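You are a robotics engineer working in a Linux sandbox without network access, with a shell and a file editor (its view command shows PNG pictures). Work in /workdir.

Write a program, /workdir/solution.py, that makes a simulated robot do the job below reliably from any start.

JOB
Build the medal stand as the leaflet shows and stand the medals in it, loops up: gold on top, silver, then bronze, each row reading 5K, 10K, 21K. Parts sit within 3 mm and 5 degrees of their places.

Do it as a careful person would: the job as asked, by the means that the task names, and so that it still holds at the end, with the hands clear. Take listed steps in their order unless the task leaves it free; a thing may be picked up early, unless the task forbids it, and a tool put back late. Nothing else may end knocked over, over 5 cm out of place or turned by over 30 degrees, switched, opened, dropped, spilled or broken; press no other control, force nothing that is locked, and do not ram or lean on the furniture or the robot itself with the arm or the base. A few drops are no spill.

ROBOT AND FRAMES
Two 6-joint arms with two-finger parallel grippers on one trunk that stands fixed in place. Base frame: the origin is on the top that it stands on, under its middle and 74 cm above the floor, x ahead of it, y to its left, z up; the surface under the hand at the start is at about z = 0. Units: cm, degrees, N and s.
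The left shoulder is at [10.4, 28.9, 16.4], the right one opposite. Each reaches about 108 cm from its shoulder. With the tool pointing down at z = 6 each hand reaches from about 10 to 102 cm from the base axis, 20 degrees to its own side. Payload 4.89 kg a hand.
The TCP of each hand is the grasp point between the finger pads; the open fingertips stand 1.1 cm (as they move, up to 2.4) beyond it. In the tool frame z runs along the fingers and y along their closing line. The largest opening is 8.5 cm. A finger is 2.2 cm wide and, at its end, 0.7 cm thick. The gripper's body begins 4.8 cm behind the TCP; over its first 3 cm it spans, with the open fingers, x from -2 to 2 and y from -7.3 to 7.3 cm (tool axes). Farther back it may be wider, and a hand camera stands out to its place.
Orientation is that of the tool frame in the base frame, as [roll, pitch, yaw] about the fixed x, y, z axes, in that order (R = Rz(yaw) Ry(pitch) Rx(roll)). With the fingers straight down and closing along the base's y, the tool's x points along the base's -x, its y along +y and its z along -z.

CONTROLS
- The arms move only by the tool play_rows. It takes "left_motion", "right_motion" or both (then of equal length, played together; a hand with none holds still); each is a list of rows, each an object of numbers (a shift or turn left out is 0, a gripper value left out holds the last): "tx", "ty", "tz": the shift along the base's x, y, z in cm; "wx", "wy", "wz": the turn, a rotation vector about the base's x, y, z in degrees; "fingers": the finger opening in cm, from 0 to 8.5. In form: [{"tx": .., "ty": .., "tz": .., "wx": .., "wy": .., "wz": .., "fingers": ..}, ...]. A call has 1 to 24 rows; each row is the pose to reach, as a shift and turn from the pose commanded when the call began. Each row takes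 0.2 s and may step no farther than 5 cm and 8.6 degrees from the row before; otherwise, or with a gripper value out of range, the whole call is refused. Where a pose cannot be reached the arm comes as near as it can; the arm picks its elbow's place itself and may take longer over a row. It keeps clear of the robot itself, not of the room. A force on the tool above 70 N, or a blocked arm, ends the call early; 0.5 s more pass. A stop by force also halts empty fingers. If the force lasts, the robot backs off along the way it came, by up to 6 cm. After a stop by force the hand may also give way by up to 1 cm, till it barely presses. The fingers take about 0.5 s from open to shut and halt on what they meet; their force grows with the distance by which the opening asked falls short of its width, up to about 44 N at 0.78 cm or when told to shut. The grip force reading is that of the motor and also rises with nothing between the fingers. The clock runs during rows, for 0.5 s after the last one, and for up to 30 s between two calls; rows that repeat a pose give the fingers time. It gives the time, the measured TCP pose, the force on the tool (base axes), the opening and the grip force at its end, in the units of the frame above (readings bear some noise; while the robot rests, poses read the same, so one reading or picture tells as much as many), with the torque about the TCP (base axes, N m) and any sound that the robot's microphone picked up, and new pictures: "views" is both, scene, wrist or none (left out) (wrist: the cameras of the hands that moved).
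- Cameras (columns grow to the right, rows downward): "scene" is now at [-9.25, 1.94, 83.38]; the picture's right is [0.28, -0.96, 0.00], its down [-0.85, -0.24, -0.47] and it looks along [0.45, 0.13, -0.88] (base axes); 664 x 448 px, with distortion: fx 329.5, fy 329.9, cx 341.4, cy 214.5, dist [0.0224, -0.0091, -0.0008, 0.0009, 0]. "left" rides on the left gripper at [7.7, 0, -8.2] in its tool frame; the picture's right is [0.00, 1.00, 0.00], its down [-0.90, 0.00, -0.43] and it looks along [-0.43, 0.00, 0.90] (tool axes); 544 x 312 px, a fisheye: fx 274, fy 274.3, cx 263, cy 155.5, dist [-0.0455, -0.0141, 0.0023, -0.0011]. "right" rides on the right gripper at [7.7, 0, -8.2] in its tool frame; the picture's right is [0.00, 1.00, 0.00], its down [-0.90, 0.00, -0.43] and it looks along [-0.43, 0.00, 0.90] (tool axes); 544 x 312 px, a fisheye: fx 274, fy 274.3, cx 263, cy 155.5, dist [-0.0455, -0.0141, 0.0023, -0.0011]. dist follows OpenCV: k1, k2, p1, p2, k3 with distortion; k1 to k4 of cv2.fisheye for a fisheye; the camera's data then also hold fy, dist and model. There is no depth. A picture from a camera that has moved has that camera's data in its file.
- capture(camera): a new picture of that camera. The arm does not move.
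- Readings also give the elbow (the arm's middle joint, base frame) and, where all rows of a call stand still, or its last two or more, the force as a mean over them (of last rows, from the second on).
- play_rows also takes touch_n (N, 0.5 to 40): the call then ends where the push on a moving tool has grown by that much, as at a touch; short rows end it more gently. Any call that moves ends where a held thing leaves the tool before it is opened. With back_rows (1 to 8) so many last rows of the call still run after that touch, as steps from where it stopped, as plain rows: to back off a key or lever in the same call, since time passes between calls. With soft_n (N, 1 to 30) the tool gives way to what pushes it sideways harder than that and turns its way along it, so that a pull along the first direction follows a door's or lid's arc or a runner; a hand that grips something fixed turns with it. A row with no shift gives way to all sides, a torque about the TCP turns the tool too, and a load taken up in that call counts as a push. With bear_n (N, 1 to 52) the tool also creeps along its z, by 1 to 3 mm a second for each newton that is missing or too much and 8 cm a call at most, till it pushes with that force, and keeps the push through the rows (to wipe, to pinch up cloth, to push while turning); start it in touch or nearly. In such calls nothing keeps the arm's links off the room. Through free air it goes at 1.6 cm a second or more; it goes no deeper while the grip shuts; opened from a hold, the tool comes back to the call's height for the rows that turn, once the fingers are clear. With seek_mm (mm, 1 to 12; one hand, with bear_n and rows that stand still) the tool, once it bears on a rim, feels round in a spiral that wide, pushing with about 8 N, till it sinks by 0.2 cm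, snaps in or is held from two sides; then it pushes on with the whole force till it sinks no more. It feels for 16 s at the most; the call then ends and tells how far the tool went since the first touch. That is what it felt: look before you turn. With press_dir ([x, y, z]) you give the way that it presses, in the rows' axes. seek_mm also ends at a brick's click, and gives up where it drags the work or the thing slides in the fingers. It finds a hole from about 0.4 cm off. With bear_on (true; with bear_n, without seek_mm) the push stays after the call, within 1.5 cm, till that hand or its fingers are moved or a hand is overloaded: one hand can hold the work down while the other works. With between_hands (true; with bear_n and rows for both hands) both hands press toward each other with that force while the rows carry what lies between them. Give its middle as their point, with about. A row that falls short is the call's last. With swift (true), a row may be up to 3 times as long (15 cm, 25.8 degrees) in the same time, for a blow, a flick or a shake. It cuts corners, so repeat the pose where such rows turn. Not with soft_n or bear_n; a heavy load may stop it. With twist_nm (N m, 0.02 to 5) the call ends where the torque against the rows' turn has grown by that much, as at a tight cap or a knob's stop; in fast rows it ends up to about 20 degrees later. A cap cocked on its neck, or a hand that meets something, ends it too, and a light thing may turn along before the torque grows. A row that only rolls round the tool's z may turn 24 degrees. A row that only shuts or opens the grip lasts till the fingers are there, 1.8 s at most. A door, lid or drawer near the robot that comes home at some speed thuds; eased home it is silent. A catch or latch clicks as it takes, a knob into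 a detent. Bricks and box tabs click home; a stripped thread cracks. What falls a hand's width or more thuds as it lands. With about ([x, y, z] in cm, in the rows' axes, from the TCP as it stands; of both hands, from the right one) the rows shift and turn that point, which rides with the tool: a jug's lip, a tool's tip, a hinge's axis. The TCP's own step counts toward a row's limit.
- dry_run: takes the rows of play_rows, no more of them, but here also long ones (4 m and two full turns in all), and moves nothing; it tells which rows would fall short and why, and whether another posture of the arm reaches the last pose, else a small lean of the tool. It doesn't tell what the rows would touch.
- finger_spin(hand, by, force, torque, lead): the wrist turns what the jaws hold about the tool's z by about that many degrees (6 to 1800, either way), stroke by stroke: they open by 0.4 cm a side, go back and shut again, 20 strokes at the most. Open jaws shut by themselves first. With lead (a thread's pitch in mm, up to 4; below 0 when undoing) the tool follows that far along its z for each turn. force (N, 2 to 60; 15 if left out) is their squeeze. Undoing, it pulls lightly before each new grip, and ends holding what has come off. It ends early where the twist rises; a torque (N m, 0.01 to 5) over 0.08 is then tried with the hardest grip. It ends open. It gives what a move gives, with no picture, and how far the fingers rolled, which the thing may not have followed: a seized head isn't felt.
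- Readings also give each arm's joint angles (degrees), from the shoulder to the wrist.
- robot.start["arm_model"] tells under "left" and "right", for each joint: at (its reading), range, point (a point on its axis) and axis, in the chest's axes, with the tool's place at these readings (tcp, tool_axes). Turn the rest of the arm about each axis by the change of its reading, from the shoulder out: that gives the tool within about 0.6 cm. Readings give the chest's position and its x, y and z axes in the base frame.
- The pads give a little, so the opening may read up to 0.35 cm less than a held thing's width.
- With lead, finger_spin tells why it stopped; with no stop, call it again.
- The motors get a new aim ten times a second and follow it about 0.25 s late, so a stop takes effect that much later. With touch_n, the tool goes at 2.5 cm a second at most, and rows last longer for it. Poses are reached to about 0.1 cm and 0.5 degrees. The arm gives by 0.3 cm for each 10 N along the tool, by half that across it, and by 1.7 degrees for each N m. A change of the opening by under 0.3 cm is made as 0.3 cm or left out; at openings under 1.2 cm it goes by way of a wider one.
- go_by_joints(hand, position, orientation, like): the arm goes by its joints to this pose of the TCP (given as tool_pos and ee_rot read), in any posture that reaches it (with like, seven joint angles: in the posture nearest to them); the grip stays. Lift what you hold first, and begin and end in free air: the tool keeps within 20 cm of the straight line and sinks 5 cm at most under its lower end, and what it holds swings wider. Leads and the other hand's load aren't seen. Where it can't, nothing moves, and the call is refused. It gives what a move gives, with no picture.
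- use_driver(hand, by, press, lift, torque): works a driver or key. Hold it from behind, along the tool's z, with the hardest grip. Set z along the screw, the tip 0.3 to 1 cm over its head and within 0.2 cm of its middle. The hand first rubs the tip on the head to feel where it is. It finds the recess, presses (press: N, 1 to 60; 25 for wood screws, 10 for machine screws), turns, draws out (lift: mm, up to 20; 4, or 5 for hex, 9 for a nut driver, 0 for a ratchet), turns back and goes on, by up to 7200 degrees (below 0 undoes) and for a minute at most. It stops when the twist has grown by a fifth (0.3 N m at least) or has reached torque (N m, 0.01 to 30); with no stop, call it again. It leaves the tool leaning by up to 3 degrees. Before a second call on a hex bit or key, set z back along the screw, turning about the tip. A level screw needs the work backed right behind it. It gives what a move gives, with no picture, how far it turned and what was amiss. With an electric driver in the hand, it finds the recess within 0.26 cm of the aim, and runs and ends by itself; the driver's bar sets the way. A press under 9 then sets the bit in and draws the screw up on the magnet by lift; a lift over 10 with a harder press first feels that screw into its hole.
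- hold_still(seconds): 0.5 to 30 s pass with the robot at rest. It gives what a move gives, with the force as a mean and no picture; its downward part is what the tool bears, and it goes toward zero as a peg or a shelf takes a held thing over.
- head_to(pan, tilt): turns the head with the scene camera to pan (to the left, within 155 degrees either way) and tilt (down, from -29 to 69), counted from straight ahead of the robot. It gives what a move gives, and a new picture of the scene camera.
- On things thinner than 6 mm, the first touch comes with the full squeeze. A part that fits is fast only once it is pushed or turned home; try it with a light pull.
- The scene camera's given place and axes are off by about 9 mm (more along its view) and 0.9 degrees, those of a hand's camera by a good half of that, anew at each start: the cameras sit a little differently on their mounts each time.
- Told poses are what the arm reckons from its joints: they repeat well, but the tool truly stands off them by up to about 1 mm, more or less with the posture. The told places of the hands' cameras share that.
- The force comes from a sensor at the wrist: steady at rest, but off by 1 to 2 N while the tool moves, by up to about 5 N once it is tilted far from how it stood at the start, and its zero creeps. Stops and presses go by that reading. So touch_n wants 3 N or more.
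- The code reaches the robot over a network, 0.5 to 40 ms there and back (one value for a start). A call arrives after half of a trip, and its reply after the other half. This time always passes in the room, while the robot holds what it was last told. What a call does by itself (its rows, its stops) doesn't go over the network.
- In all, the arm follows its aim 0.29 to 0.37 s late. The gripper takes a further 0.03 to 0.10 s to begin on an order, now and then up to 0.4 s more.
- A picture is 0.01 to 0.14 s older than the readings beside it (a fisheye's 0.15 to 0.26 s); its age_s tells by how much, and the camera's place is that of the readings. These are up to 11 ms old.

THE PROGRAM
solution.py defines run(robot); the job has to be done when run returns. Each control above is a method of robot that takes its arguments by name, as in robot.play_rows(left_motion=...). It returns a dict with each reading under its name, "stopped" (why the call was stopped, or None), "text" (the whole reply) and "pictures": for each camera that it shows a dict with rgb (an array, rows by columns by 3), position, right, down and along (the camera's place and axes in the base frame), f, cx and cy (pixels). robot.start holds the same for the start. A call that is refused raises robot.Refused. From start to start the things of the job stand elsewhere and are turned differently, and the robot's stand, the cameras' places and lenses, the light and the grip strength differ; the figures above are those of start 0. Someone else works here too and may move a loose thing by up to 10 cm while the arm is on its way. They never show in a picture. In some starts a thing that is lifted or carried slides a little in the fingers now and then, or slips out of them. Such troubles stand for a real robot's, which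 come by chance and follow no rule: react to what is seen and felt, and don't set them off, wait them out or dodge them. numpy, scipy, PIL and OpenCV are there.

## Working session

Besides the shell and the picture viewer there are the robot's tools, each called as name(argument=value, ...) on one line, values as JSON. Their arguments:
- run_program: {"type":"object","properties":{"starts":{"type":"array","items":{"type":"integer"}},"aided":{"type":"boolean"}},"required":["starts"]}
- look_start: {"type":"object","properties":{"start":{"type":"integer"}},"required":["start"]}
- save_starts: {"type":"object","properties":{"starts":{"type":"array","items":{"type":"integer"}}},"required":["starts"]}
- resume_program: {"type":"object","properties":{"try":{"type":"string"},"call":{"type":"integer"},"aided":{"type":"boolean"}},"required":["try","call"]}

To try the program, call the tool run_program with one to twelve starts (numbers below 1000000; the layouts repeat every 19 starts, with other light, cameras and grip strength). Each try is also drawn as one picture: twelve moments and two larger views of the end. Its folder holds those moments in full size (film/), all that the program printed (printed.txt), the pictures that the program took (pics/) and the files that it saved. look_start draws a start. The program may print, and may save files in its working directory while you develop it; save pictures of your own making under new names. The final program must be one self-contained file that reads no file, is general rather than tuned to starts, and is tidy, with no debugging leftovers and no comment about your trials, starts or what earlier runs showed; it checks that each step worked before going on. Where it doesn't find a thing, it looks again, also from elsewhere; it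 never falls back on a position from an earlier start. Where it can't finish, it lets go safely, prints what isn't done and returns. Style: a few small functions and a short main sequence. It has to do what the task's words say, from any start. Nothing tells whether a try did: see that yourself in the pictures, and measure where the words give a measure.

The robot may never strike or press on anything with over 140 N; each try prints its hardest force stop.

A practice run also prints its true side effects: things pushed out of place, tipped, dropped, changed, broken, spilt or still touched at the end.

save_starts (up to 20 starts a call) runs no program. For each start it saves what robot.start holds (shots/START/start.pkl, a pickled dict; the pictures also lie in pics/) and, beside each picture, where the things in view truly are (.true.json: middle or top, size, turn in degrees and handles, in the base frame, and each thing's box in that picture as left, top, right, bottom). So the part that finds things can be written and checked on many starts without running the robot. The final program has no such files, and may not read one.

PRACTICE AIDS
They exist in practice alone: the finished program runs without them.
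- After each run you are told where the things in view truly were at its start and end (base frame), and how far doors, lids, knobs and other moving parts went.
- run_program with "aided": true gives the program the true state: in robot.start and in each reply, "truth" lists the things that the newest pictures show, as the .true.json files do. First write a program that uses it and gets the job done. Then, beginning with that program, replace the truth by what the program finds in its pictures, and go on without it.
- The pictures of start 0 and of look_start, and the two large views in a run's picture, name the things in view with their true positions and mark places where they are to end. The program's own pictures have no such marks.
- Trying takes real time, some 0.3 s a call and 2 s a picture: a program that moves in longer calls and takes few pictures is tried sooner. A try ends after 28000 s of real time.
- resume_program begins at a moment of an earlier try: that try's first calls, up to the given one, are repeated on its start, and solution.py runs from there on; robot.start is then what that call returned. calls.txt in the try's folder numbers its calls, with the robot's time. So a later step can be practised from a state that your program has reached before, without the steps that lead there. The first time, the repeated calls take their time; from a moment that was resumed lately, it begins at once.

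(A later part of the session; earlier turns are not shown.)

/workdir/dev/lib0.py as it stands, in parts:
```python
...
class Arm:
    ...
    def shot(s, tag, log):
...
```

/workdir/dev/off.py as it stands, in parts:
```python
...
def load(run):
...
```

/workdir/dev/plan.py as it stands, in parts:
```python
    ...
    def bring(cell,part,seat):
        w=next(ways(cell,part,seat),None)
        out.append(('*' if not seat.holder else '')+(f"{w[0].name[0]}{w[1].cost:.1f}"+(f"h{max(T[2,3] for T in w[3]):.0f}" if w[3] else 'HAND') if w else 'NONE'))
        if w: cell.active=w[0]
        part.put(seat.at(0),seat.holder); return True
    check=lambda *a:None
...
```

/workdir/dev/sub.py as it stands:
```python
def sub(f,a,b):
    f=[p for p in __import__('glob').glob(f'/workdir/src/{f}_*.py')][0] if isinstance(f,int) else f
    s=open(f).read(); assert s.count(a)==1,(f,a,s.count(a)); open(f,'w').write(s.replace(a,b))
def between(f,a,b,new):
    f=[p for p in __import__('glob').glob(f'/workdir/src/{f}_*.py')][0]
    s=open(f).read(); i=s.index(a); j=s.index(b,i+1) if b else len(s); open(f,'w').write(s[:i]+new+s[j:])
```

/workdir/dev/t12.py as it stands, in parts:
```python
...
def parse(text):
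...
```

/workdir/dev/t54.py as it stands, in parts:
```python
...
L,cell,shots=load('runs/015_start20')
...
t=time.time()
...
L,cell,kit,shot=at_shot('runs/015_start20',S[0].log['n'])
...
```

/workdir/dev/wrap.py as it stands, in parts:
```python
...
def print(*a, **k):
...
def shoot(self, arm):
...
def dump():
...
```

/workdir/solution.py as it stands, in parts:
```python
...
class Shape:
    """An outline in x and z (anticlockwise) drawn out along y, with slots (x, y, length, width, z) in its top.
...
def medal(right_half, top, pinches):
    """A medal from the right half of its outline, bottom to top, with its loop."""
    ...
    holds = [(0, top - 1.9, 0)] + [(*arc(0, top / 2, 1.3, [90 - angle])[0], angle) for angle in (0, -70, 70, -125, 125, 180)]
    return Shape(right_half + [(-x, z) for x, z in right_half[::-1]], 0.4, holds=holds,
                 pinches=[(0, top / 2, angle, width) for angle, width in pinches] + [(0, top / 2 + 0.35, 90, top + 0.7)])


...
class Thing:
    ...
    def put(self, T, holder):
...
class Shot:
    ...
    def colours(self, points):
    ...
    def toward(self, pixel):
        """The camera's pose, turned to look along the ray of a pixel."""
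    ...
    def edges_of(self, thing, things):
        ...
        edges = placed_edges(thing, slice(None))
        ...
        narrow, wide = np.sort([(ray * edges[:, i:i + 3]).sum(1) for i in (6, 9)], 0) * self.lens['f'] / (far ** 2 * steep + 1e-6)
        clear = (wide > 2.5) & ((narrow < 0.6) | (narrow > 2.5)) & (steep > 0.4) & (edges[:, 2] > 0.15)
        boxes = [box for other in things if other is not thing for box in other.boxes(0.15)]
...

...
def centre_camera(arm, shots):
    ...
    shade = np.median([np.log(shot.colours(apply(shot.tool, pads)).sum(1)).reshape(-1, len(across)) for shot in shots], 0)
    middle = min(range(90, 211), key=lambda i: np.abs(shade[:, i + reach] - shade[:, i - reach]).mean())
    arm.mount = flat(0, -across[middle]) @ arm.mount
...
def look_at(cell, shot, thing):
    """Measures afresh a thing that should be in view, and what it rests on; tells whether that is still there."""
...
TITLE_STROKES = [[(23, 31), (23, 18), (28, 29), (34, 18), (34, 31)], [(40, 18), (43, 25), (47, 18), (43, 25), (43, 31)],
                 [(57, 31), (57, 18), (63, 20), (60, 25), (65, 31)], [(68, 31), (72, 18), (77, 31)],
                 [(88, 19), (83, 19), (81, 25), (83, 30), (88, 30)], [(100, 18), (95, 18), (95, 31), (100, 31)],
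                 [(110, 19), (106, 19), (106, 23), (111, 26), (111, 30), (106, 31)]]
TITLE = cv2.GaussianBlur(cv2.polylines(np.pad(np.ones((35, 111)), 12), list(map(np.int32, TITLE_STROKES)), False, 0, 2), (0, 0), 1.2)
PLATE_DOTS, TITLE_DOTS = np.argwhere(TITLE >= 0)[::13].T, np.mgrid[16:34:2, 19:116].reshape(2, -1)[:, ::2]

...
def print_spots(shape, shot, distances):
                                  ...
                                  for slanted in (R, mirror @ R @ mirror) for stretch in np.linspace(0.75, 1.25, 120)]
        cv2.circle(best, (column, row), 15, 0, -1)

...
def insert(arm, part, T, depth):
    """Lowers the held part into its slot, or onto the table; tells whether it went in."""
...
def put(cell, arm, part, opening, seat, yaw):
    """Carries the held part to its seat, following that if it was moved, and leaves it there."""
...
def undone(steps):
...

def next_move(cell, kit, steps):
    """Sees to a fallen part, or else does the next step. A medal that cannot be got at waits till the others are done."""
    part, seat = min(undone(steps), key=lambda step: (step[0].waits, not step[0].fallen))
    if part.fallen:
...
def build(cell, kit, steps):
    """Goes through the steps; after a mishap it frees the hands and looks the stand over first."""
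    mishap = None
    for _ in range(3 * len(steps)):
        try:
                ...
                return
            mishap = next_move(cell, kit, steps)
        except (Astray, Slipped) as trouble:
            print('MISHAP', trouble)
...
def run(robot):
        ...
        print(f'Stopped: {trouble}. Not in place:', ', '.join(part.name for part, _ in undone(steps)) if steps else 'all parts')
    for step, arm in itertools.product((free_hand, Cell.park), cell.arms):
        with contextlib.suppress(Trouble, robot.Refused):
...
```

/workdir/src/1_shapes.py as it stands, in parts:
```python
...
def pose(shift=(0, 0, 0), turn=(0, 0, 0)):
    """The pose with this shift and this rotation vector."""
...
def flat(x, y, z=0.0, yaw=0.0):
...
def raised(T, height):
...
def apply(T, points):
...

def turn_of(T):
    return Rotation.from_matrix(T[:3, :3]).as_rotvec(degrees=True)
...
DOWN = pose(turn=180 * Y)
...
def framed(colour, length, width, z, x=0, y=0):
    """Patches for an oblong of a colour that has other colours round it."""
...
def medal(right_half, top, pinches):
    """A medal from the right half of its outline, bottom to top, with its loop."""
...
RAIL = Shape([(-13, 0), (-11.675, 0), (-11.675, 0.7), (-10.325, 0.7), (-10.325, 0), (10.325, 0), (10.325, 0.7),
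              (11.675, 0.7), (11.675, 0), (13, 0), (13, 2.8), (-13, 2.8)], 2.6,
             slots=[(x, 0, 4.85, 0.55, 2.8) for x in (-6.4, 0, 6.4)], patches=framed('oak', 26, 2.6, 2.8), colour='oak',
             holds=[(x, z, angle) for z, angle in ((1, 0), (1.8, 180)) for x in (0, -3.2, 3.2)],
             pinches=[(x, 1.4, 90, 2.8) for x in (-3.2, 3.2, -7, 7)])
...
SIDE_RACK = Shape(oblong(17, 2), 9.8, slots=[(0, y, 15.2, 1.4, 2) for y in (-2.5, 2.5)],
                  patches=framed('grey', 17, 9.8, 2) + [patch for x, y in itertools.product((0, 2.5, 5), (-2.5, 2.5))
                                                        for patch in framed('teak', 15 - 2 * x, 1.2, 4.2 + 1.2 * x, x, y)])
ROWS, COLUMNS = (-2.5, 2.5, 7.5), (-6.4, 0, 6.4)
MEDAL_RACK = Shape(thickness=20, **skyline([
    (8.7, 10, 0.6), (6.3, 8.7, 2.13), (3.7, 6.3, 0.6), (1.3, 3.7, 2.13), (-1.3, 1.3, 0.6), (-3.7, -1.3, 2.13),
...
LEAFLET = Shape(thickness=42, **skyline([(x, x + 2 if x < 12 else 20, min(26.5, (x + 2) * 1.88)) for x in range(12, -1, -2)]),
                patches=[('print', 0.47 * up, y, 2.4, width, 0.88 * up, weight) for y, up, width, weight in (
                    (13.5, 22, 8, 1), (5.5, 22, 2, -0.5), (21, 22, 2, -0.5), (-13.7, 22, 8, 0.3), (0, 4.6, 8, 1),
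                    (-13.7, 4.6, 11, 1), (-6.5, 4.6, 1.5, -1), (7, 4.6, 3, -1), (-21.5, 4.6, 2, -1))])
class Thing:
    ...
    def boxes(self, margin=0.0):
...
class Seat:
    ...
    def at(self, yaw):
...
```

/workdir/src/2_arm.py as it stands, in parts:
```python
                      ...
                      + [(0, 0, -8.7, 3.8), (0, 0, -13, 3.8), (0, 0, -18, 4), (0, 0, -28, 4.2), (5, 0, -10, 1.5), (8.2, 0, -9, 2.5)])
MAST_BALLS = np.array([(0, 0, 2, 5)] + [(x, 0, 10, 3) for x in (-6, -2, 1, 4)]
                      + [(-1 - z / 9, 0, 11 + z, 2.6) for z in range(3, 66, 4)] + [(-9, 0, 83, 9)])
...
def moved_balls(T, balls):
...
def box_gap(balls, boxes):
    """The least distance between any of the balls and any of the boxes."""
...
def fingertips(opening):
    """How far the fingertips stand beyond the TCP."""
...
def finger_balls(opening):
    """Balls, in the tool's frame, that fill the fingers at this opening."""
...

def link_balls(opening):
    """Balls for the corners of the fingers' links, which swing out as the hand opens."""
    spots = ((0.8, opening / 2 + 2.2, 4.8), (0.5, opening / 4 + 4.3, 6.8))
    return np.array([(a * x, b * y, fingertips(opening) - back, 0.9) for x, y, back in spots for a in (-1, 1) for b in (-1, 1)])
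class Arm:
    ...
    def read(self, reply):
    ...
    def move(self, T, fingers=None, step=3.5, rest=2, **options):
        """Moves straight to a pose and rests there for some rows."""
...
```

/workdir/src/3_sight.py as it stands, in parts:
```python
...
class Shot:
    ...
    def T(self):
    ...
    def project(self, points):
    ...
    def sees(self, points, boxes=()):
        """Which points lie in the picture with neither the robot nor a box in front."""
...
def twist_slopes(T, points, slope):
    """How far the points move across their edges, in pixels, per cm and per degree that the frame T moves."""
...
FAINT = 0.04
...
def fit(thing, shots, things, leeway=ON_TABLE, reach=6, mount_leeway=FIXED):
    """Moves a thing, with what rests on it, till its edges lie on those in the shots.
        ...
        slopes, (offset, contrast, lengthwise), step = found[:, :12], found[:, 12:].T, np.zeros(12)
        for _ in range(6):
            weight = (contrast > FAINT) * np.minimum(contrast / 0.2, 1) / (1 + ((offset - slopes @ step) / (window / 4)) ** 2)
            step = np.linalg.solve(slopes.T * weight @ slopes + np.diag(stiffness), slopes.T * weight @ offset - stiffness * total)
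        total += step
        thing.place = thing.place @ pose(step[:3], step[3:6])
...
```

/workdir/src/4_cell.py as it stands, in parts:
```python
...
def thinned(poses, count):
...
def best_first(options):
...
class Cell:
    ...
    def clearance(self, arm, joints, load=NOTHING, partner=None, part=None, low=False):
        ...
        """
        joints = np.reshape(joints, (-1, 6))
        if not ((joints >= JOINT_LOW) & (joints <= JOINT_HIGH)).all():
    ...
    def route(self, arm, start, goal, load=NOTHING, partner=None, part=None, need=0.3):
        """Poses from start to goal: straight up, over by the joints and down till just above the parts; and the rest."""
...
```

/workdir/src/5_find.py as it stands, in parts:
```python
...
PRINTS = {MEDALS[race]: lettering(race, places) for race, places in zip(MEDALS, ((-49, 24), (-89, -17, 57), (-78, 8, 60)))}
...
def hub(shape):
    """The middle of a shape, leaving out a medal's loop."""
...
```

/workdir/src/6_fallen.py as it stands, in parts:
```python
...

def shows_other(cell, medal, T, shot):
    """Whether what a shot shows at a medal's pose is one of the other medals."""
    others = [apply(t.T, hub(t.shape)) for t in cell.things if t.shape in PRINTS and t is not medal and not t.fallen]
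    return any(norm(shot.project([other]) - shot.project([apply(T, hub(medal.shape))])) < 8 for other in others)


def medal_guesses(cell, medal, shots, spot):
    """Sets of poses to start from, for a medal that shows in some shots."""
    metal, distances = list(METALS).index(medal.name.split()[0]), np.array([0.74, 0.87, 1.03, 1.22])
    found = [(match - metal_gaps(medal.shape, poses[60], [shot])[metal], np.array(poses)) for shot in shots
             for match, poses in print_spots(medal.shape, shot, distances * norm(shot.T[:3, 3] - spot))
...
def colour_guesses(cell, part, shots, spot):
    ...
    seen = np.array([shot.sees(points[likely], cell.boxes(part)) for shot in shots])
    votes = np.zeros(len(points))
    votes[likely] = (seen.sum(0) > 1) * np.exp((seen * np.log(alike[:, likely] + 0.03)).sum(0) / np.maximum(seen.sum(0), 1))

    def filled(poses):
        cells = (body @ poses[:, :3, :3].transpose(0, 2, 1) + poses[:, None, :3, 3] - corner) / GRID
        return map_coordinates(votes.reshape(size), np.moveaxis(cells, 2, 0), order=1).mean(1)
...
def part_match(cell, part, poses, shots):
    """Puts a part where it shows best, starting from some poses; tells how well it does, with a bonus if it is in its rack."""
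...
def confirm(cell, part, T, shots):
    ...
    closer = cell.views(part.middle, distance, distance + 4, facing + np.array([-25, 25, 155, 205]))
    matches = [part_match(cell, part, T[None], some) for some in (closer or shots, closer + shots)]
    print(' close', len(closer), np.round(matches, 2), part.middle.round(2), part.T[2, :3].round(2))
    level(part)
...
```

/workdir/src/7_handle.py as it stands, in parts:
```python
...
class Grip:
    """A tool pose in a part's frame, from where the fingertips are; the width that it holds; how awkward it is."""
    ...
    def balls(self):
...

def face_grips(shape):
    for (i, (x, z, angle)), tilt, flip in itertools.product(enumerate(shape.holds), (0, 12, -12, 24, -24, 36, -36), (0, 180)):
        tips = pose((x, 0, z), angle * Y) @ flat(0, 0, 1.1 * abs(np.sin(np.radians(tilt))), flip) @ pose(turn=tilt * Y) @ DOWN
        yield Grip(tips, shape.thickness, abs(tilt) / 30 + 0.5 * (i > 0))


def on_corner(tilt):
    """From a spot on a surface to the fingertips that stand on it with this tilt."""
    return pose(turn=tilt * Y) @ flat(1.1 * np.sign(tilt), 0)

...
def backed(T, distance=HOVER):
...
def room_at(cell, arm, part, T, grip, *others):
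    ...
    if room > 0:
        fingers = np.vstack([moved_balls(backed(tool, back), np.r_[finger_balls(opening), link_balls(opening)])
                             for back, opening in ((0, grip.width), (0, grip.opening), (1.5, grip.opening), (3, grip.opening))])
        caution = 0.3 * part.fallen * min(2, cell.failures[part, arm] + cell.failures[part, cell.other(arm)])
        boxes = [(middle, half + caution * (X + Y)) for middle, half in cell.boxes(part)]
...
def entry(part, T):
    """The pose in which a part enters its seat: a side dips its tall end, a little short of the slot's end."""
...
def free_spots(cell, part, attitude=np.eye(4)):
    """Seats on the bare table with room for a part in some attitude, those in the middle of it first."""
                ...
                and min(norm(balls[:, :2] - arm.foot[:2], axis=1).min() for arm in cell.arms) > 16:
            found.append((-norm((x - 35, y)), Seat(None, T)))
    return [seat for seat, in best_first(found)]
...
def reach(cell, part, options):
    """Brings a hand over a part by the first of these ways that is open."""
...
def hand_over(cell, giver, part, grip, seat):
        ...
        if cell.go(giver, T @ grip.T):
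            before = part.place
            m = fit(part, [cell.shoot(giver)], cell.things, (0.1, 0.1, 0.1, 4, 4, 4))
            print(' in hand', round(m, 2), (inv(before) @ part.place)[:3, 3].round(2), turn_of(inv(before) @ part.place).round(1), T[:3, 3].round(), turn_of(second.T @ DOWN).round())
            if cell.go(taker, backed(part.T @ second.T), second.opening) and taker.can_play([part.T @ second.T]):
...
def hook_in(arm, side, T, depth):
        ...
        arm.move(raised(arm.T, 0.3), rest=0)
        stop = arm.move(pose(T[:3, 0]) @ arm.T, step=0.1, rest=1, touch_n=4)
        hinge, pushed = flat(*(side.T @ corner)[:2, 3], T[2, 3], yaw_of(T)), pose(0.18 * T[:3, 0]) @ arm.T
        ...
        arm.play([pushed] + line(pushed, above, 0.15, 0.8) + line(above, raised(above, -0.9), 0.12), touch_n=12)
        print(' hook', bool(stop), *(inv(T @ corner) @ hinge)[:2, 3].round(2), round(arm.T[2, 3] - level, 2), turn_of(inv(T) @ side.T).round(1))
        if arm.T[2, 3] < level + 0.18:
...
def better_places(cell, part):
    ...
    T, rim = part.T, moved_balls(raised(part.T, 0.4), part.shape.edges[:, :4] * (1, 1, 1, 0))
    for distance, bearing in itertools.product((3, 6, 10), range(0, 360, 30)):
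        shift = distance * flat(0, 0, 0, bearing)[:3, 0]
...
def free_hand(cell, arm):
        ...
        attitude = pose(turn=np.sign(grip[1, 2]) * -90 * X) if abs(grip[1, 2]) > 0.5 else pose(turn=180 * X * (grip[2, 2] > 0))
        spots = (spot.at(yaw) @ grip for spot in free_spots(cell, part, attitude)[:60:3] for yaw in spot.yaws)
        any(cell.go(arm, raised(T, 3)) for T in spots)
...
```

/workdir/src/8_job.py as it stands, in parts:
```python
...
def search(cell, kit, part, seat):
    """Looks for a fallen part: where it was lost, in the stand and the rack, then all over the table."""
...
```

View /workdir/pics/m.png

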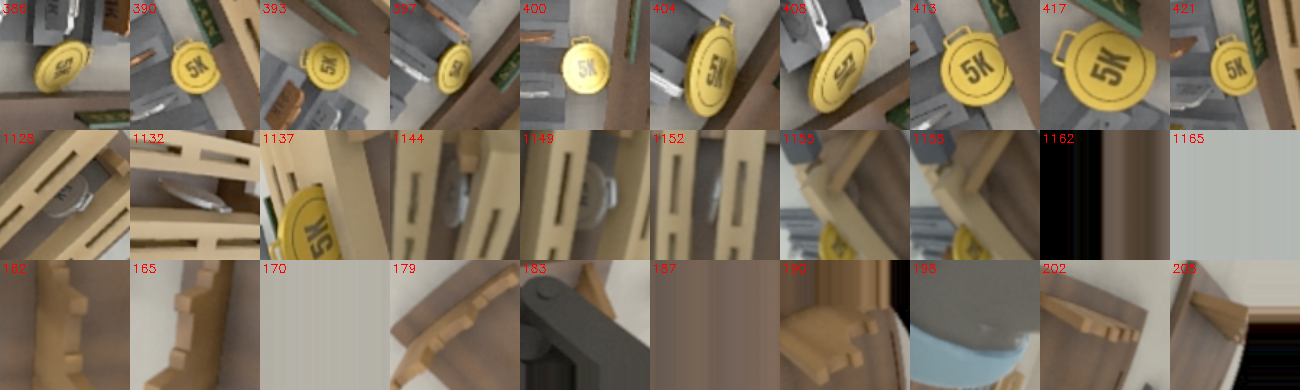

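```bash
cd /workdir && python3 - <<'EOF'
exec(open('/workdir/dev/sub.py').read())
between(6,"def shows_other","def medal_guesses",'''def shows_other(cell, medal, T, shot):
    """Whether what a shot shows at a medal's pose is another medal, the leaflet or the robot."""
    point = apply(T, [hub(medal.shape)])
    others = [t for t in cell.things if t.shape in PRINTS and not t.fallen]
    leaflet = [box for t in cell.things if t.shape is LEAFLET for box in t.boxes(1.5)]
    return not shot.sees(point, leaflet)[0] or any(
        norm(shot.project(apply(t.T, [hub(t.shape)])) - shot.project(point)) < 8 for t in others)


''')
sub(6,"""    matches = [part_match(cell, part, T[None], some) for some in (closer or shots, closer + shots)]
""","""    if not closer:
        return False
    matches = [part_match(cell, part, T[None], some) for some in (closer, closer + shots)]
""")
sub(7,"""            before = part.place
            m = fit(part, [cell.shoot(giver)], cell.things, (0.1, 0.1, 0.1, 4, 4, 4))
            print(' in hand', round(m, 2), """,""" 	before = part.place  #D
            fit(part, [cell.shoot(giver)], cell.things, (0.1, 0.1, 0.1, 4, 4, 4))
            print(' in hand', """.replace(" \t","            "))
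sub(7,"stop = arm.move(pose(T[:3, 0])","arm.move(pose(T[:3, 0])")
sub(7,"' hook', bool(stop), ","' hook', True, ")
sub(7,"product((3, 6, 10), range(0, 360, 30))","product((3, 6, 10, 15), range(0, 360, 15))")
import glob,re
for f in glob.glob('src/*.py'):
    L=open(f).read().split('\n')
    L=[l+'  #D' if re.match(r'\s*print\(',l) and 'Stopped' not in l else l for l in L]
    open(f,'w').write('\n'.join(L))
EOF
cat > dev/final.sh <<'EOF'
#!/bin/bash
cd /workdir; cat src/[1-8]*.py | grep -v '#D$' > ${1:-solution.py}; python3 -c "import ast;ast.parse(open('${1:-solution.py}').read())"
EOF
chmod +x dev/final.sh; dev/final.sh /tmp/final.py; wc /tmp/final.py; grep -n "print(" /tmp/final.py | cut -c1-100; awk 'length>120' /tmp/final.py | wc -l;  awk 'length>130' /tmp/final.py | wc -l; python3 -c "import black" ; python3 -c "import pyflakes"; python3 -c "import pycodestyle"; grep -h leaflet -m1 /dev/null; python3 - <<'EOF'
import pickle,numpy as np
for r in (6,9,3,5):
    L=pickle.load(open(f'/workdir/runs/021_start{r}/log.pkl','rb')); print([(T[:2,3].round(1),np.degrees(np.arctan2(T[1,0],T[0,0])).round()) for n,T,h in L['shots'][-1]['things'] if n=='leaflet'])
EOF
```

```text
 1634 11285 84029 /tmp/final.py
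1631:        print(f'Stopped: {trouble}. Not in place:', ', '.join(part.name for part, _ in undone(s
66
11
[(array([48.4,  1.2]), np.float64(-6.0))]
[(array([41.2, -1.8]), np.float64(0.0))]
[(array([ 56.2, -22.8]), np.float64(-18.0))]
[(array([53.8, 19.2]), np.float64(-12.0))]Traceback (most recent call last):
  File "<string>", line 1, in <module>
    import black
ModuleNotFoundError: No module named 'black'
Traceback (most recent call last):
  File "<string>", line 1, in <module>
    import pyflakes
ModuleNotFoundError: No module named 'pyflakes'
Traceback (most recent call last):
  File "<string>", line 1, in <module>
    import pycodestyle
ModuleNotFoundError: No module named 'pycodestyle'
```

```bash
cd /workdir && cat > dev/wraplines.py <<'EOF'
"break over-long code lines at the best comma / keyword inside brackets"
import glob,re,ast
LIMIT=120
def wrap(text):
    lines=text.split('\n'); out=[]; stack=[]; left=[]
    while lines:
        l=lines.pop(0); st=list(stack); cands=[]; q=None; doc='"""' in l
        for i,ch in enumerate(l if not doc and not INDOC[0] else ''):
            if q:
                if ch==q: q=None
            elif ch in '\'"': q=ch
            elif ch=='#': break
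            elif ch in '([{': st.append(i+1)
            elif ch in ')]}': st.pop()
            elif ch==' ' and st and l[:i].strip() and i<=LIMIT:
                rest=l[i+1:]; kw=re.match(r'(for|if|and|or) ',rest); op=re.match(r'[+@] ',rest)
                if (l[i-1]==',' or kw or op) and st[-1]+len(rest)<=LIMIT and not re.search(r'for [\w, ()]*,$',l[:i]):
                    cands.append((-len(st)*100+30*bool(kw)-40*bool(op)-abs(i-(st[-1]+len(rest)))*0.3,i,st[-1]))
        if l.count('"""')==1: INDOC[0]^=True
        if len(l)>LIMIT and not l.endswith('#D'):
            if cands and max(cands)[0]>-170:
                _,i,col=max(cands); lines[:0]=[l[:i],' '*col+l[i+1:]]; SHOW.append((l[:i],' '*col+l[i+1:])); continue
            left.append(l)
        out.append(l); stack=st
    return '\n'.join(out),left
INDOC=[False]; SHOW=[]
for f in sorted(glob.glob('/workdir/src/*.py')):
    s=open(f).read(); t,left=wrap(s); assert ast.dump(ast.parse(s))==ast.dump(ast.parse(t))
    open(f,'w').write(t)
    for l in left: print('LEFT',f[13],l)
for a,b in SHOW:
    if len(b)-len(b.lstrip())>48: print(a); print(b)
EOF
rm -rf old/src_v8; cp -r src old/src_v8; python3 dev/wraplines.py
```

```text
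LEFT 1           '21K': medal(arc(1.5, 0.8, 0.8, [-90, -68, -45, -22, 0]) + arc(1.5, 3.8, 0.8, [0, 22, 45, 68, 90]), 4.6, [(0, 4.6)])}
LEFT 1                                                         for patch in framed('teak', 15 - 2 * x, 1.2, 4.2 + 1.2 * x, x, y)])
LEFT 2 HAND_BALLS = np.array([(0, s * y, z, r) for s in (-1, 1) for y, z, r in ((3.3, -2.7, 0.8), (4.6, -4.6, 0.8), (5.7, -6.4, 0.9),
LEFT 2                       + [(0, 0, -8.7, 3.8), (0, 0, -13, 3.8), (0, 0, -18, 4), (0, 0, -28, 4.2), (5, 0, -10, 1.5), (8.2, 0, -9, 2.5)])
LEFT 2     return np.array([(x, s * (opening / 2 + r), fingertips(opening) - back, r) for x, back, r in spots + [(0, 4.8, 1.5)] for s in (-1, 1)])
LEFT 2     return np.array([(a * x, b * y, fingertips(opening) - back, 0.9) for x, y, back in spots for a in (-1, 1) for b in (-1, 1)])
LEFT 2             out, left = np.array([np.cos(heading), np.sin(heading), 0]), np.array([-np.sin(heading), np.cos(heading), 0])
LEFT 2             rows.append(dict(zip(('tx', 'ty', 'tz', 'wx', 'wy', 'wz'), map(float, [*(T[:3, 3] - self.T[:3, 3]), *last]))))
LEFT 3         """For each edge point: how many pixels off the picture's edge lies, its contrast, and pixels per cm of shift."""
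LEFT 3                 found.append(np.c_[twist_slopes(thing.T, edges[:, :3], slope), -twist_slopes(shot.tool, edges[:, :3], slope),
LEFT 4         """The least room that the arm and its load have at any of these joint angles; the partner is parked unless given.
LEFT 4         """Poses from start to goal: straight up, over by the joints and down till just above the parts; and the rest."""
LEFT 4         """A picture of a point from one of these places, or None. While a hand holds a part, it takes it, and stays upright."""
LEFT 5         scores.append(sum(cv2.filter2D(maps[key], -1, np.float32(kernels[key]), borderType=cv2.BORDER_CONSTANT) for key in maps))
LEFT 5     """For a thin part at each of some poses: the places of some dots of its print on the near face, and whether that shows."""
LEFT 5         races = np.array([[max(print_match(shape, t.T @ near, shot, TEXT_DOTS).max() for shot in shots) for shape in PRINTS]
LEFT 6     votes[likely] = (seen.sum(0) > 1) * np.exp((seen * np.log(alike[:, likely] + 0.03)).sum(0) / np.maximum(seen.sum(0), 1))
LEFT 6     """Puts the title plate where its face and then its title show best, from some poses; tells how well two shots agree."""
LEFT 6     """Puts a part where it shows best, starting from some poses; tells how well it does, with a bonus if it is in its rack."""
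LEFT 7                              for back, opening in ((0, grip.width), (0, grip.opening), (1.5, grip.opening), (3, grip.opening))])
LEFT 7     return best_first((room - grip.cost - cell.doubt(part, arm) + 0.3 * (arm is cell.active) - yaw / 900, arm, grip, yaw)
LEFT 7     """The direct ways; then, with no way round as yet, those with a change of hands, or any that gets a fallen part out."""
LEFT 7         way = reach(cell, part, best_first((room - press.cost, arm, press, 0, [T @ press.T]) for room, arm, press in found if room > 0))
LEFT 7         attitude = pose(turn=np.sign(grip[1, 2]) * -90 * X) if abs(grip[1, 2]) > 0.5 else pose(turn=180 * X * (grip[2, 2] > 0))
LEFT 8             + [(rail, Seat(base, flat(0, y, z), 1.4)) for rail, y, z in zip(kit.rails, (-3.5, 1.5, 6.5), (3.7, 6.7, 9.7))]
LEFT 8     """Sees to a fallen part, or else does the next step. A medal that cannot be got at waits till the others are done."""
    spots = [(x, 0.35, 0.35) for x in (-0.75, 0, 0.75)] + [(x, back, 0.6) for x in (-0.5, 0.5)
                                                           for back in (1.3, 2.2, 3.1)]
        offset, angles = np.subtract(pixel, (self.lens['cx'], self.lens['cy'])) / self.lens['f'], np.linspace(0, 1.3,
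                                                                                                              50)
            weight = (contrast > FAINT) * np.minimum(contrast / 0.2,
                                                     1) / (1 + ((offset - slopes @ step) / (window / 4)) ** 2)
    return own @ poses[:, :3, :3].transpose(0, 2, 1) + poses[:, None, :3,
                                                             3], np.abs(eye[:, 1]) > 0.25 * norm(eye[:, :3], axis=1)
    match = {RAIL: edge_match, SIDE: edge_match, PLATE: plate_match}.get(part.shape, medal_match)(cell, part,
                                                                                                  poses, shots)
    for (i, (x, z, angle)), tilt, flip in itertools.product(enumerate(shape.holds),
                                                            (0, 12, -12, 24, -24, 36, -36), (0, 180)):
        tips = pose((x, 0, z), angle * Y) @ flat(0, 0, 1.1 * abs(np.sin(np.radians(tilt))),
                                                 flip) @ pose(turn=tilt * Y) @ DOWN
            yield arm, grip, yaw, thinned(route[0], 18) + [entry(part, seat.at(yaw)) @ grip.T,
                                                           raised(seat.at(yaw) @ grip.T, -0.6)]
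        if balls[:, 0].min() > 10 and balls[:, 0].max() < 62 and box_gap(balls,
                                                                         boxes) > (2 if part.shape is RAIL else 6) \
    part.place, part.holder, part.fallen, arm.gripped = inv(grip.T
                                                            @ flat(off[0, 3], 0, off[2, 3])), arm, False, arm.width
    spots = [part.middle, kit.base.middle, kit.medal_rack.middle] + [np.array([34, cell.walls[1] - y, 0])
                                                                     for y in (54, 86, 22, 118)]
```

```bash
cd /workdir && cp old/src_v8/*.py src/ && python3 - <<'EOF'
exec(open('/workdir/dev/sub.py').read())
sub(1,"[0, 22, 45, 68, 90]), 4.6, [(0, 4.6)])}","[0, 22, 45, 68, 90]),\n                       4.6, [(0, 4.6)])}")
between(1,"                  patches=framed('grey', 17","ROWS, COLUMNS","""                  patches=framed('grey', 17, 9.8, 2) + [
                      patch for x, y in itertools.product((0, 2.5, 5), (-2.5, 2.5))
                      for patch in framed('teak', 15 - 2 * x, 1.2, 4.2 + 1.2 * x, x, y)])
""")
between(2,"HAND_BALLS =","MAST_BALLS =","""HAND_BALLS = np.array([(0, s * y, z, r) for s in (-1, 1)
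                       for y, z, r in ((3.3, -2.7, 0.8), (4.6, -4.6, 0.8), (5.7, -6.4, 0.9), (1.6, -5, 2))]
                      + [(0, 0, -8.7, 3.8), (0, 0, -13, 3.8), (0, 0, -18, 4), (0, 0, -28, 4.2),
                         (5, 0, -10, 1.5), (8.2, 0, -9, 2.5)])
""")
between(2,"    spots = [(x, 0.35, 0.35)","\n\ndef link_balls","""    spots = [(x, 0.35, 0.35) for x in (-0.75, 0, 0.75)] + [(0, 4.8, 1.5)]
    spots += [(x, back, 0.6) for x in (-0.5, 0.5) for back in (1.3, 2.2, 3.1)]
    return np.array([(x, s * (opening / 2 + r), fingertips(opening) - back, r)
                     for x, back, r in spots for s in (-1, 1)])
""")
sub(2,"- back, 0.9) for x, y, back","- back, 0.9)\n                     for x, y, back")
sub(2,"out, left = np.array([np.cos(heading), np.sin(heading), 0]), np.array([-np.sin(heading), np.cos(heading), 0])","out, left = np.cos(heading) * X + np.sin(heading) * Y, np.cos(heading) * Y - np.sin(heading) * X")
sub(2,"[*(T[:3, 3] - self.T[:3, 3]), *last]","[*(T - self.T)[:3, 3], *last]")
sub(3,"how many pixels off the picture's edge lies, its contrast, and pixels per cm of shift.","how many pixels off the picture's edge lies, its contrast, and pixels per cm.")
sub(3,"""slope), -twist_slopes(shot.tool, edges[:, :3], slope),
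""","""slope),
                                   -twist_slopes(shot.tool, edges[:, :3], slope),
""")
sub(3,"        offset, angles = np.subtract(pixel, (self.lens['cx'], self.lens['cy'])) / self.lens['f'], np.linspace(0, 1.3, 50)","        offset = np.subtract(pixel, (self.lens['cx'], self.lens['cy'])) / self.lens['f']\n        angles = np.linspace(0, 1.3, 50)")
between(3,"        for _ in range(6):\n            weight","        total += step","""        trust = (contrast > FAINT) * np.minimum(contrast / 0.2, 1)
        for _ in range(6):
            weighted = slopes.T * trust / (1 + ((offset - slopes @ step) / (window / 4)) ** 2)
            step = np.linalg.solve(weighted @ slopes + np.diag(stiffness), weighted @ offset - stiffness * total)
""")
between(4,'        """The least room that the arm',"        joints = np.reshape",'''        """The least room that the arm and its load have at any of these joint angles.

        The partner is parked unless given. A load that is low, at its seat, may be near the other things.
        """
''')
sub(4,"Poses from start to goal: straight up, over by the joints and down till just above the parts; and the rest.","Poses from start to goal: up, over by the joints and down till just above the parts; and the rest.")
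sub(4,"A picture of a point from one of these places, or None. While a hand holds a part, it takes it, and stays upright.","A picture of a point from one of these places, or None. A hand with a part takes it, staying upright.")
sub(5,"borderType=cv2.BORDER_CONSTANT) for key in maps))","borderType=cv2.BORDER_CONSTANT)\n                          for key in maps))")
sub(5,"For a thin part at each of some poses: the places of some dots of its print on the near face, and whether that shows.","For a thin part at each of some poses: where dots of its print lie on the near face, and whether that shows.")
sub(5,"    return own @ poses[:, :3, :3].transpose(0, 2, 1) + poses[:, None, :3, 3], np.abs(eye[:, 1]) > 0.25 * norm(eye[:, :3], axis=1)","    return apply_each(poses, own), np.abs(eye[:, 1]) > 0.25 * norm(eye[:, :3], axis=1)")
sub(6,"(body @ poses[:, :3, :3].transpose(0, 2, 1) + poses[:, None, :3, 3] - corner)","(apply_each(poses, body) - corner)")
sub(1,"def turn_of(T):","def apply_each(poses, points):\n    return points @ poses[:, :3, :3].transpose(0, 2, 1) + poses[:, None, :3, 3]\n\n\ndef turn_of(T):")
sub(5,"for shot in shots) for shape in PRINTS]\n                          for t in kit.medals])","for shot in shots)\n                           for shape in PRINTS] for t in kit.medals])")
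sub(6,"    votes = np.zeros(len(points))\n    votes[likely] = (seen.sum(0) > 1) * np.exp((seen * np.log(alike[:, likely] + 0.03)).sum(0) / np.maximum(seen.sum(0), 1))","    votes, count = np.zeros(len(points)), np.maximum(seen.sum(0), 1)\n    votes[likely] = (count > 1) * np.exp((seen * np.log(alike[:, likely] + 0.03)).sum(0) / count)")
sub(6,"Puts the title plate where its face and then its title show best, from some poses; tells how well two shots agree.","Puts the plate where its face and then its title show best, from some poses; tells how well two shots agree.")
sub(6,"Puts a part where it shows best, starting from some poses; tells how well it does, with a bonus if it is in its rack.","Puts a part where it shows best, from some poses; tells how well it does, with a bonus for being in its rack.")
sub(6,""".get(part.shape, medal_match)(cell, part, poses, shots)
    return match + 0.12 * (part.home is not None and norm(apply(part.T - part.home.at(0), hub(part.shape))) < 0.5)""",""".get(part.shape, medal_match)
    score = match(cell, part, poses, shots)
    return score + 0.12 * (part.home is not None and norm(apply(part.T - part.home.at(0), hub(part.shape))) < 0.5)""")
between(7,"def face_grips","def on_corner",'''def face_grips(shape):
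    tilts = 0, 12, -12, 24, -24, 36, -36
    for (i, (x, z, angle)), tilt, flip in itertools.product(enumerate(shape.holds), tilts, (0, 180)):
        rise = 1.1 * abs(np.sin(np.radians(tilt)))
        tips = pose((x, 0, z), angle * Y) @ flat(0, 0, rise, flip) @ pose(turn=tilt * Y) @ DOWN
        yield Grip(tips, shape.thickness, abs(tilt) / 30 + 0.5 * (i > 0))


''')
between(7,"        fingers = np.vstack([moved_balls(backed(tool, back)","        caution = ","""        stages = (0, grip.width), (0, grip.opening), (1.5, grip.opening), (3, grip.opening)
        fingers = np.vstack([moved_balls(backed(tool, back), np.r_[finger_balls(opening), link_balls(opening)])
                             for back, opening in stages])
""")
sub(7,"- yaw / 900, arm, grip, yaw)\n                      for room, arm, grip, yaw in found if room > 0)","- yaw / 900,\n                       arm, grip, yaw) for room, arm, grip, yaw in found if room > 0)")
sub(7,'''"""The direct ways; then, with no way round as yet, those with a change of hands, or any that gets a fallen part out."""''','''"""The direct ways; then, with no way round as yet, those by both hands, or any that gets a fallen part out."""''')
sub(7,"        way = reach(cell, part, best_first((room - press.cost, arm, press, 0, [T @ press.T]) for room","        way = reach(cell, part, best_first((room - press.cost, arm, press, 0, [T @ press.T])\n                                           for room")
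sub(7,"attitude = pose(turn=np.sign(grip[1, 2]) * -90 * X) if abs(grip[1, 2]) > 0.5 else pose(turn=180 * X * (grip[2, 2] > 0))","roll = -90 * np.sign(grip[1, 2]) if abs(grip[1, 2]) > 0.5 else 180 * (grip[2, 2] > 0)")
sub(7,"free_spots(cell, part, attitude)[:60:3]","free_spots(cell, part, pose(turn=roll * X))[:60:3]")
sub(7,"            yield arm, grip, yaw, thinned(route[0], 18) + [entry(part, seat.at(yaw)) @ grip.T, raised(seat.at(yaw) @ grip.T, -0.6)]","            going_in = [T @ grip.T for T in (entry(part, seat.at(yaw)), raised(seat.at(yaw), -0.6))]\n            yield arm, grip, yaw, thinned(route[0], 18) + going_in")
between(7,"        if balls[:, 0].min() > 10","            found.append((-norm","""        from_arms = min(norm(balls[:, :2] - arm.foot[:2], axis=1).min() for arm in cell.arms)
        is_handy = balls[:, 0].min() > 10 and balls[:, 0].max() < 62 and from_arms > 16
        if is_handy and box_gap(balls, boxes) > (2 if part.shape is RAIL else 6):
""")
sub(7,"    part.place, part.holder, part.fallen, arm.gripped = inv(grip.T @ flat(off[0, 3], 0, off[2, 3])), arm, False, arm.width","    part.place, part.holder = inv(grip.T @ flat(off[0, 3], 0, off[2, 3])), arm\n    part.fallen, arm.gripped = False, arm.width")
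sub(8,"1.4)) for rail, y, z in zip(kit.rails, (-3.5, 1.5, 6.5), (3.7, 6.7, 9.7))]","1.4))\n               for rail, y, z in zip(kit.rails, (-3.5, 1.5, 6.5), (3.7, 6.7, 9.7))]")
sub(8,"A medal that cannot be got at waits till the others are done.","A medal that cannot be got at waits for the others.")
sub(8,"kit.medal_rack.middle] + [np.array","kit.medal_rack.middle]\n    spots += [np.array")
EOF
cp -r src /tmp/pre; python3 dev/wraplines.py; diff <(cat /tmp/pre/*.py) <(cat src/*.py) | grep '^>' | cut -c3- ; rm -rf /tmp/pre
```

```text
    return [[*(a + (b - a) * (i + 0.5) / count), *((b - a) / norm(b - a)), *face, *other_face, is_slot]
            for i in range(count)]
    holds = [(0, top - 1.9, 0)] + [(*arc(0, top / 2, 1.3, [90 - angle])[0], angle)
                                   for angle in (0, -70, 70, -125, 125, 180)]
                 pinches=[(0, top / 2, angle, width) for angle, width in pinches]
                 + [(0, top / 2 + 0.35, 90, top + 0.7)])
BASE = Shape(oblong(29, 2), 20,
             slots=[(-11, 1.5, 1.35, 15.15, 2), (11, 1.5, 1.35, 15.15, 2), (0, -8.5, 11.15, 0.55, 2)],
PLATE = Shape(oblong(11, 3.4), 0.4, colour='green',
              holds=[(x, 1.7, angle) for angle in (0, 180) for x in (0, -2.5, 2.5)],
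LEAFLET = Shape(thickness=42,
                **skyline([(x, x + 2 if x < 12 else 20, min(26.5, (x + 2) * 1.88)) for x in range(12, -1, -2)]),
        self.medals = [Thing('medal', MEDALS['5K'], flat(x, y, 0.6, -90), self.medal_rack)
                       for x in ROWS for y in COLUMNS]
        near = np.r_[balls_along(self.foot - 13 * Z, self.foot, 6.5, 4),
                     balls_along(self.foot, self.foot + 15.8 * inward, 6, 5),
        fore = np.r_[balls_along(elbow - 13.1 * inward, wrist, 4.2, 9),
                     balls_along(wrist, wrist + 12.7 * inward, 4.2, 3)]
        return T, near, fore, np.r_[balls_along(knuckle - 15 * link[:3, 0], knuckle, 4.2, 4),
                                    moved_balls(T, HAND_BALLS)]
        narrow, wide = np.sort([(ray * edges[:, i:i + 3]).sum(1) for i in (6, 9)],
                               0) * self.lens['f'] / (far ** 2 * steep + 1e-6)
        score = np.where((middle >= left) & (middle > right) & ~brighter_inside,
                         middle * np.exp(-(offsets / reach) ** 2), 0)
            room = min(room, ball_gap(np.r_[hand, loads[-1]], near) - 1 + 0.7 * low,
                       ball_gap(np.r_[hand, loads[-1]], partner) + 0.5)
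        parts = [t for t in self.things if t.shape.holds
                 and not isinstance(t.root.holder, Arm) and not t.rests_on(part)]
    shade = np.median([np.log(shot.colours(apply(shot.tool, pads)).sum(1)).reshape(-1, len(across)) for shot in shots],
                      0)
PRINTS = {MEDALS[race]: lettering(race, places)
          for race, places in zip(MEDALS, ((-49, 24), (-89, -17, 57), (-78, 8, 60)))}
TITLE = cv2.GaussianBlur(cv2.polylines(np.pad(np.ones((35, 111)), 12), list(map(np.int32, TITLE_STROKES)), False, 0, 2),
                         (0, 0), 1.2)
        yield best[row, column], [shot.toward((column, row)) @ flat(0, 0, far * stretch)
                                  @ slanted @ pose(turn=90 * X) @ pose(-hub(shape))
        yield [T @ pose(turn=roll * X) @ pose(-hub(part.shape))
               for roll in ([0] if part.shape is SIDE else range(0, 360, 45))]
    return best_first((room - grip.cost - cell.doubt(part, arm), arm, grip, room)
                      for room, arm, grip in found if room > 0)
    free = [(cell.other(giver), second, 1.5) for second in face_grips(part.shape)
            if ball_gap(second.balls(), grip.balls()) > 0.2]
            giving, taking = ([arm.joints(P) for P in (T @ G, backed(T @ G))]
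                              for arm, G in ((giver, grip.T), (taker, second.T)))
                room = min(room,
                           cell.clearance(taker, taking, partner=np.vstack(giver.body(giving[0])[1:]), part=part), 3)
            if (seat.holder and look_at(cell, cell.shoot(arm), seat.holder)
                or sure) and insert(arm, part, seat.at(yaw), seat.depth):
        spots = (spot.at(yaw) @ grip for spot in free_spots(cell, part, pose(turn=roll * X))[:60:3]
                 for yaw in spot.yaws)
        match, T = climb(lambda poses: print_match(part.shape, poses, shot, TEXT_DOTS),
                         seated[None], hub(part.shape), (0.1, 0, 0.1, 0, 4, 0), 10)
        is_due = all(earlier.shape in PRINTS and part.shape in PRINTS
                     for earlier, _ in undone(steps[:steps.index((part, seat))]))
    return any(set_aside(cell, steps, rail)
               for rail in sorted(rails, key=lambda rail: abs(apply(inv(rail.T), part.middle)[1])))
        print(f'Stopped: {trouble}. Not in place:', ', '.join(part.name for part, _ in undone(steps))
              if steps else 'all parts')
```

```bash
cd /workdir && python3 - <<'EOF'
exec(open('/workdir/dev/sub.py').read())
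between(1,"    return Shape(right_half +","\n\nBASE =","""    pinches = [(0, top / 2, angle, width) for angle, width in pinches] + [(0, top / 2 + 0.35, 90, top + 0.7)]
    return Shape(right_half + [(-x, z) for x, z in right_half[::-1]], 0.4, holds=holds, pinches=pinches)
""")
between(3,"        narrow, wide = np.sort(","        clear = (wide","""        scale = self.lens['f'] / (far ** 2 * steep + 1e-6)
        narrow, wide = np.sort([(ray * edges[:, i:i + 3]).sum(1) * scale for i in (6, 9)], 0)
""")
sub(4,"for t in self.things if t.shape.holds\n                 and not","for t in self.things\n                 if t.shape.holds and not")
between(5,"    shade = np.median(","    middle = min(range","""    shade = np.median([np.log(shot.colours(apply(shot.tool, pads)).sum(1)) for shot in shots], 0)
    shade = shade.reshape(-1, len(across))
""")
between(5,"TITLE = cv2.Gauss","PLATE_DOTS,","""TITLE = cv2.GaussianBlur(
    cv2.polylines(np.pad(np.ones((35, 111)), 12), list(map(np.int32, TITLE_STROKES)), False, 0, 2), (0, 0), 1.2)
""")
between(6,"        yield best[row, column], [shot","        cv2.circle(best","""        ray, face_on = shot.toward((column, row)), pose(turn=90 * X) @ pose(-hub(shape))
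        yield best[row, column], [ray @ flat(0, 0, far * stretch) @ slanted @ face_on
                                  for slanted in (R, mirror @ R @ mirror) for stretch in np.linspace(0.75, 1.25, 120)]
""")
between(7,"            if (seat.holder and look_at(","                part.put(seat.at(0)","""            is_there = seat.holder and look_at(cell, cell.shoot(arm), seat.holder) or sure
            if is_there and insert(arm, part, seat.at(yaw), seat.depth):
""")
between(8,"        print(f'Stopped","    for step, arm in","""        missing = ', '.join(part.name for part, _ in undone(steps)) if steps else 'all parts'
        print(f'Stopped: {trouble}. Not in place: {missing}.')
""")
sub(8,"except (Astray, Slipped) as trouble:","except (Astray, Slipped, cell.robot.Refused) as trouble:")
sub(8,"    mishap = None\n","    mishap = False\n")
sub(8,"            mishap = next_move(cell, kit, steps)\n","            next_move(cell, kit, steps)\n            mishap = False\n")
sub(8,"cell.robot.Refused) as trouble:\n            print('MISHAP', trouble)  #D\n            mishap = trouble","cell.robot.Refused):\n            print('MISHAP', __import__('sys').exc_info()[1])  #D\n            mishap = True")
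EOF
OMP_NUM_THREADS=1 timeout 500 python3 dev/plan.py "[0,2]" | cut -c1-200 | tail; OMP_NUM_THREADS=1 python3 dev/t54.py | head -20; dev/final.sh; awk 'length>120' solution.py | wc -l; grep -n "#" solution.py | grep -v "# -----" | head; tail -45 solution.py; rm -rf old/src_v9; cp -r src old/src_v9; cp solution.py old/final_v9.py
```

```text
0 r0.0h23 r0.0h23 r0.0h21 l0.4h20 l0.4h19 l0.0h19 l0.0h25 l0.0h30 l0.0h28 l0.0h28 l0.0h29 l0.0h26 l0.0h28 l0.0h28 l0.0h26 9s
2 r0.0h26 r0.0h23 r0.0h21 l0.0h20 l0.0h28 l0.0h23 l0.0h25 l0.0h30 l0.0h28 l0.0h30 l0.0h30 l0.0h27 l0.0h31 l0.0h32 l0.0h27 9s
0.570486851336052 [ 0.136  0.172 -0.173  1.208 -0.271 -0.57 ] 1.1239917278289795
0.5688047686374893 [ 0.118  0.183 -0.209  0.949  0.088 -0.271] 1.7814092636108398
0.570599307848316 [ 0.134  0.198 -0.186  1.643 -0.003 -0.41 ] 2.481401205062866
0
play [15.272  5.217 15.065] 1.2 {}
play [15.272  5.217  9.834] None {'touch_n': 8}
play [15.272  5.217  1.834] None {'touch_n': 4}
play [12.674  3.717  1.834] None {'bear_n': 5, 'press_dir': [0, 0, -1]}
play [12.674  3.717  8.834] None {}
True [ -2.583 -13.526   0.199] 2.7614026069641113
0
    part, seat = min(undone(steps), key=lambda step: (step[0].waits, not step[0].fallen))
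    if part.fallen:
        if not retrieve(cell, kit, steps, part, seat):
            if part.waits or part.shape not in PRINTS:
                raise Trouble(f'no hand can take the {part.name} to its place')
            part.waits = True
    elif len(undone(steps)) < len(steps) or not clear_the_way(cell, steps):
        if not bring(cell, part, seat):
            part.lose()
        check_step(cell, kit, steps, part)


def build(cell, kit, steps):
    """Goes through the steps; after a mishap it frees the hands and looks the stand over first."""
    mishap = False
    for _ in range(3 * len(steps)):
        try:
            if mishap:
                for arm in cell.arms:
                    free_hand(cell, arm)
                check_all(cell, kit)
            if not undone(steps):
                return
            next_move(cell, kit, steps)
            mishap = False
        except (Astray, Slipped, cell.robot.Refused):
            mishap = True
    raise Trouble('too many things went wrong')


def run(robot):
    cell, kit, steps = Cell(robot), Kit(), None
    try:
        for arm in cell.arms:
            arm.move(raised(arm.T, max(0, 42 - arm.T[2, 3])), 1.2)
        survey(cell, kit)
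        read_medals(cell, kit)
        steps = leaflet_steps(kit)
        build(cell, kit, steps)
    except (Trouble, robot.Refused) as trouble:
        missing = ', '.join(part.name for part, _ in undone(steps)) if steps else 'all parts'
        print(f'Stopped: {trouble}. Not in place: {missing}.')
    for step, arm in itertools.product((free_hand, Cell.park), cell.arms):
        with contextlib.suppress(Trouble, robot.Refused):
            step(cell, arm)
```

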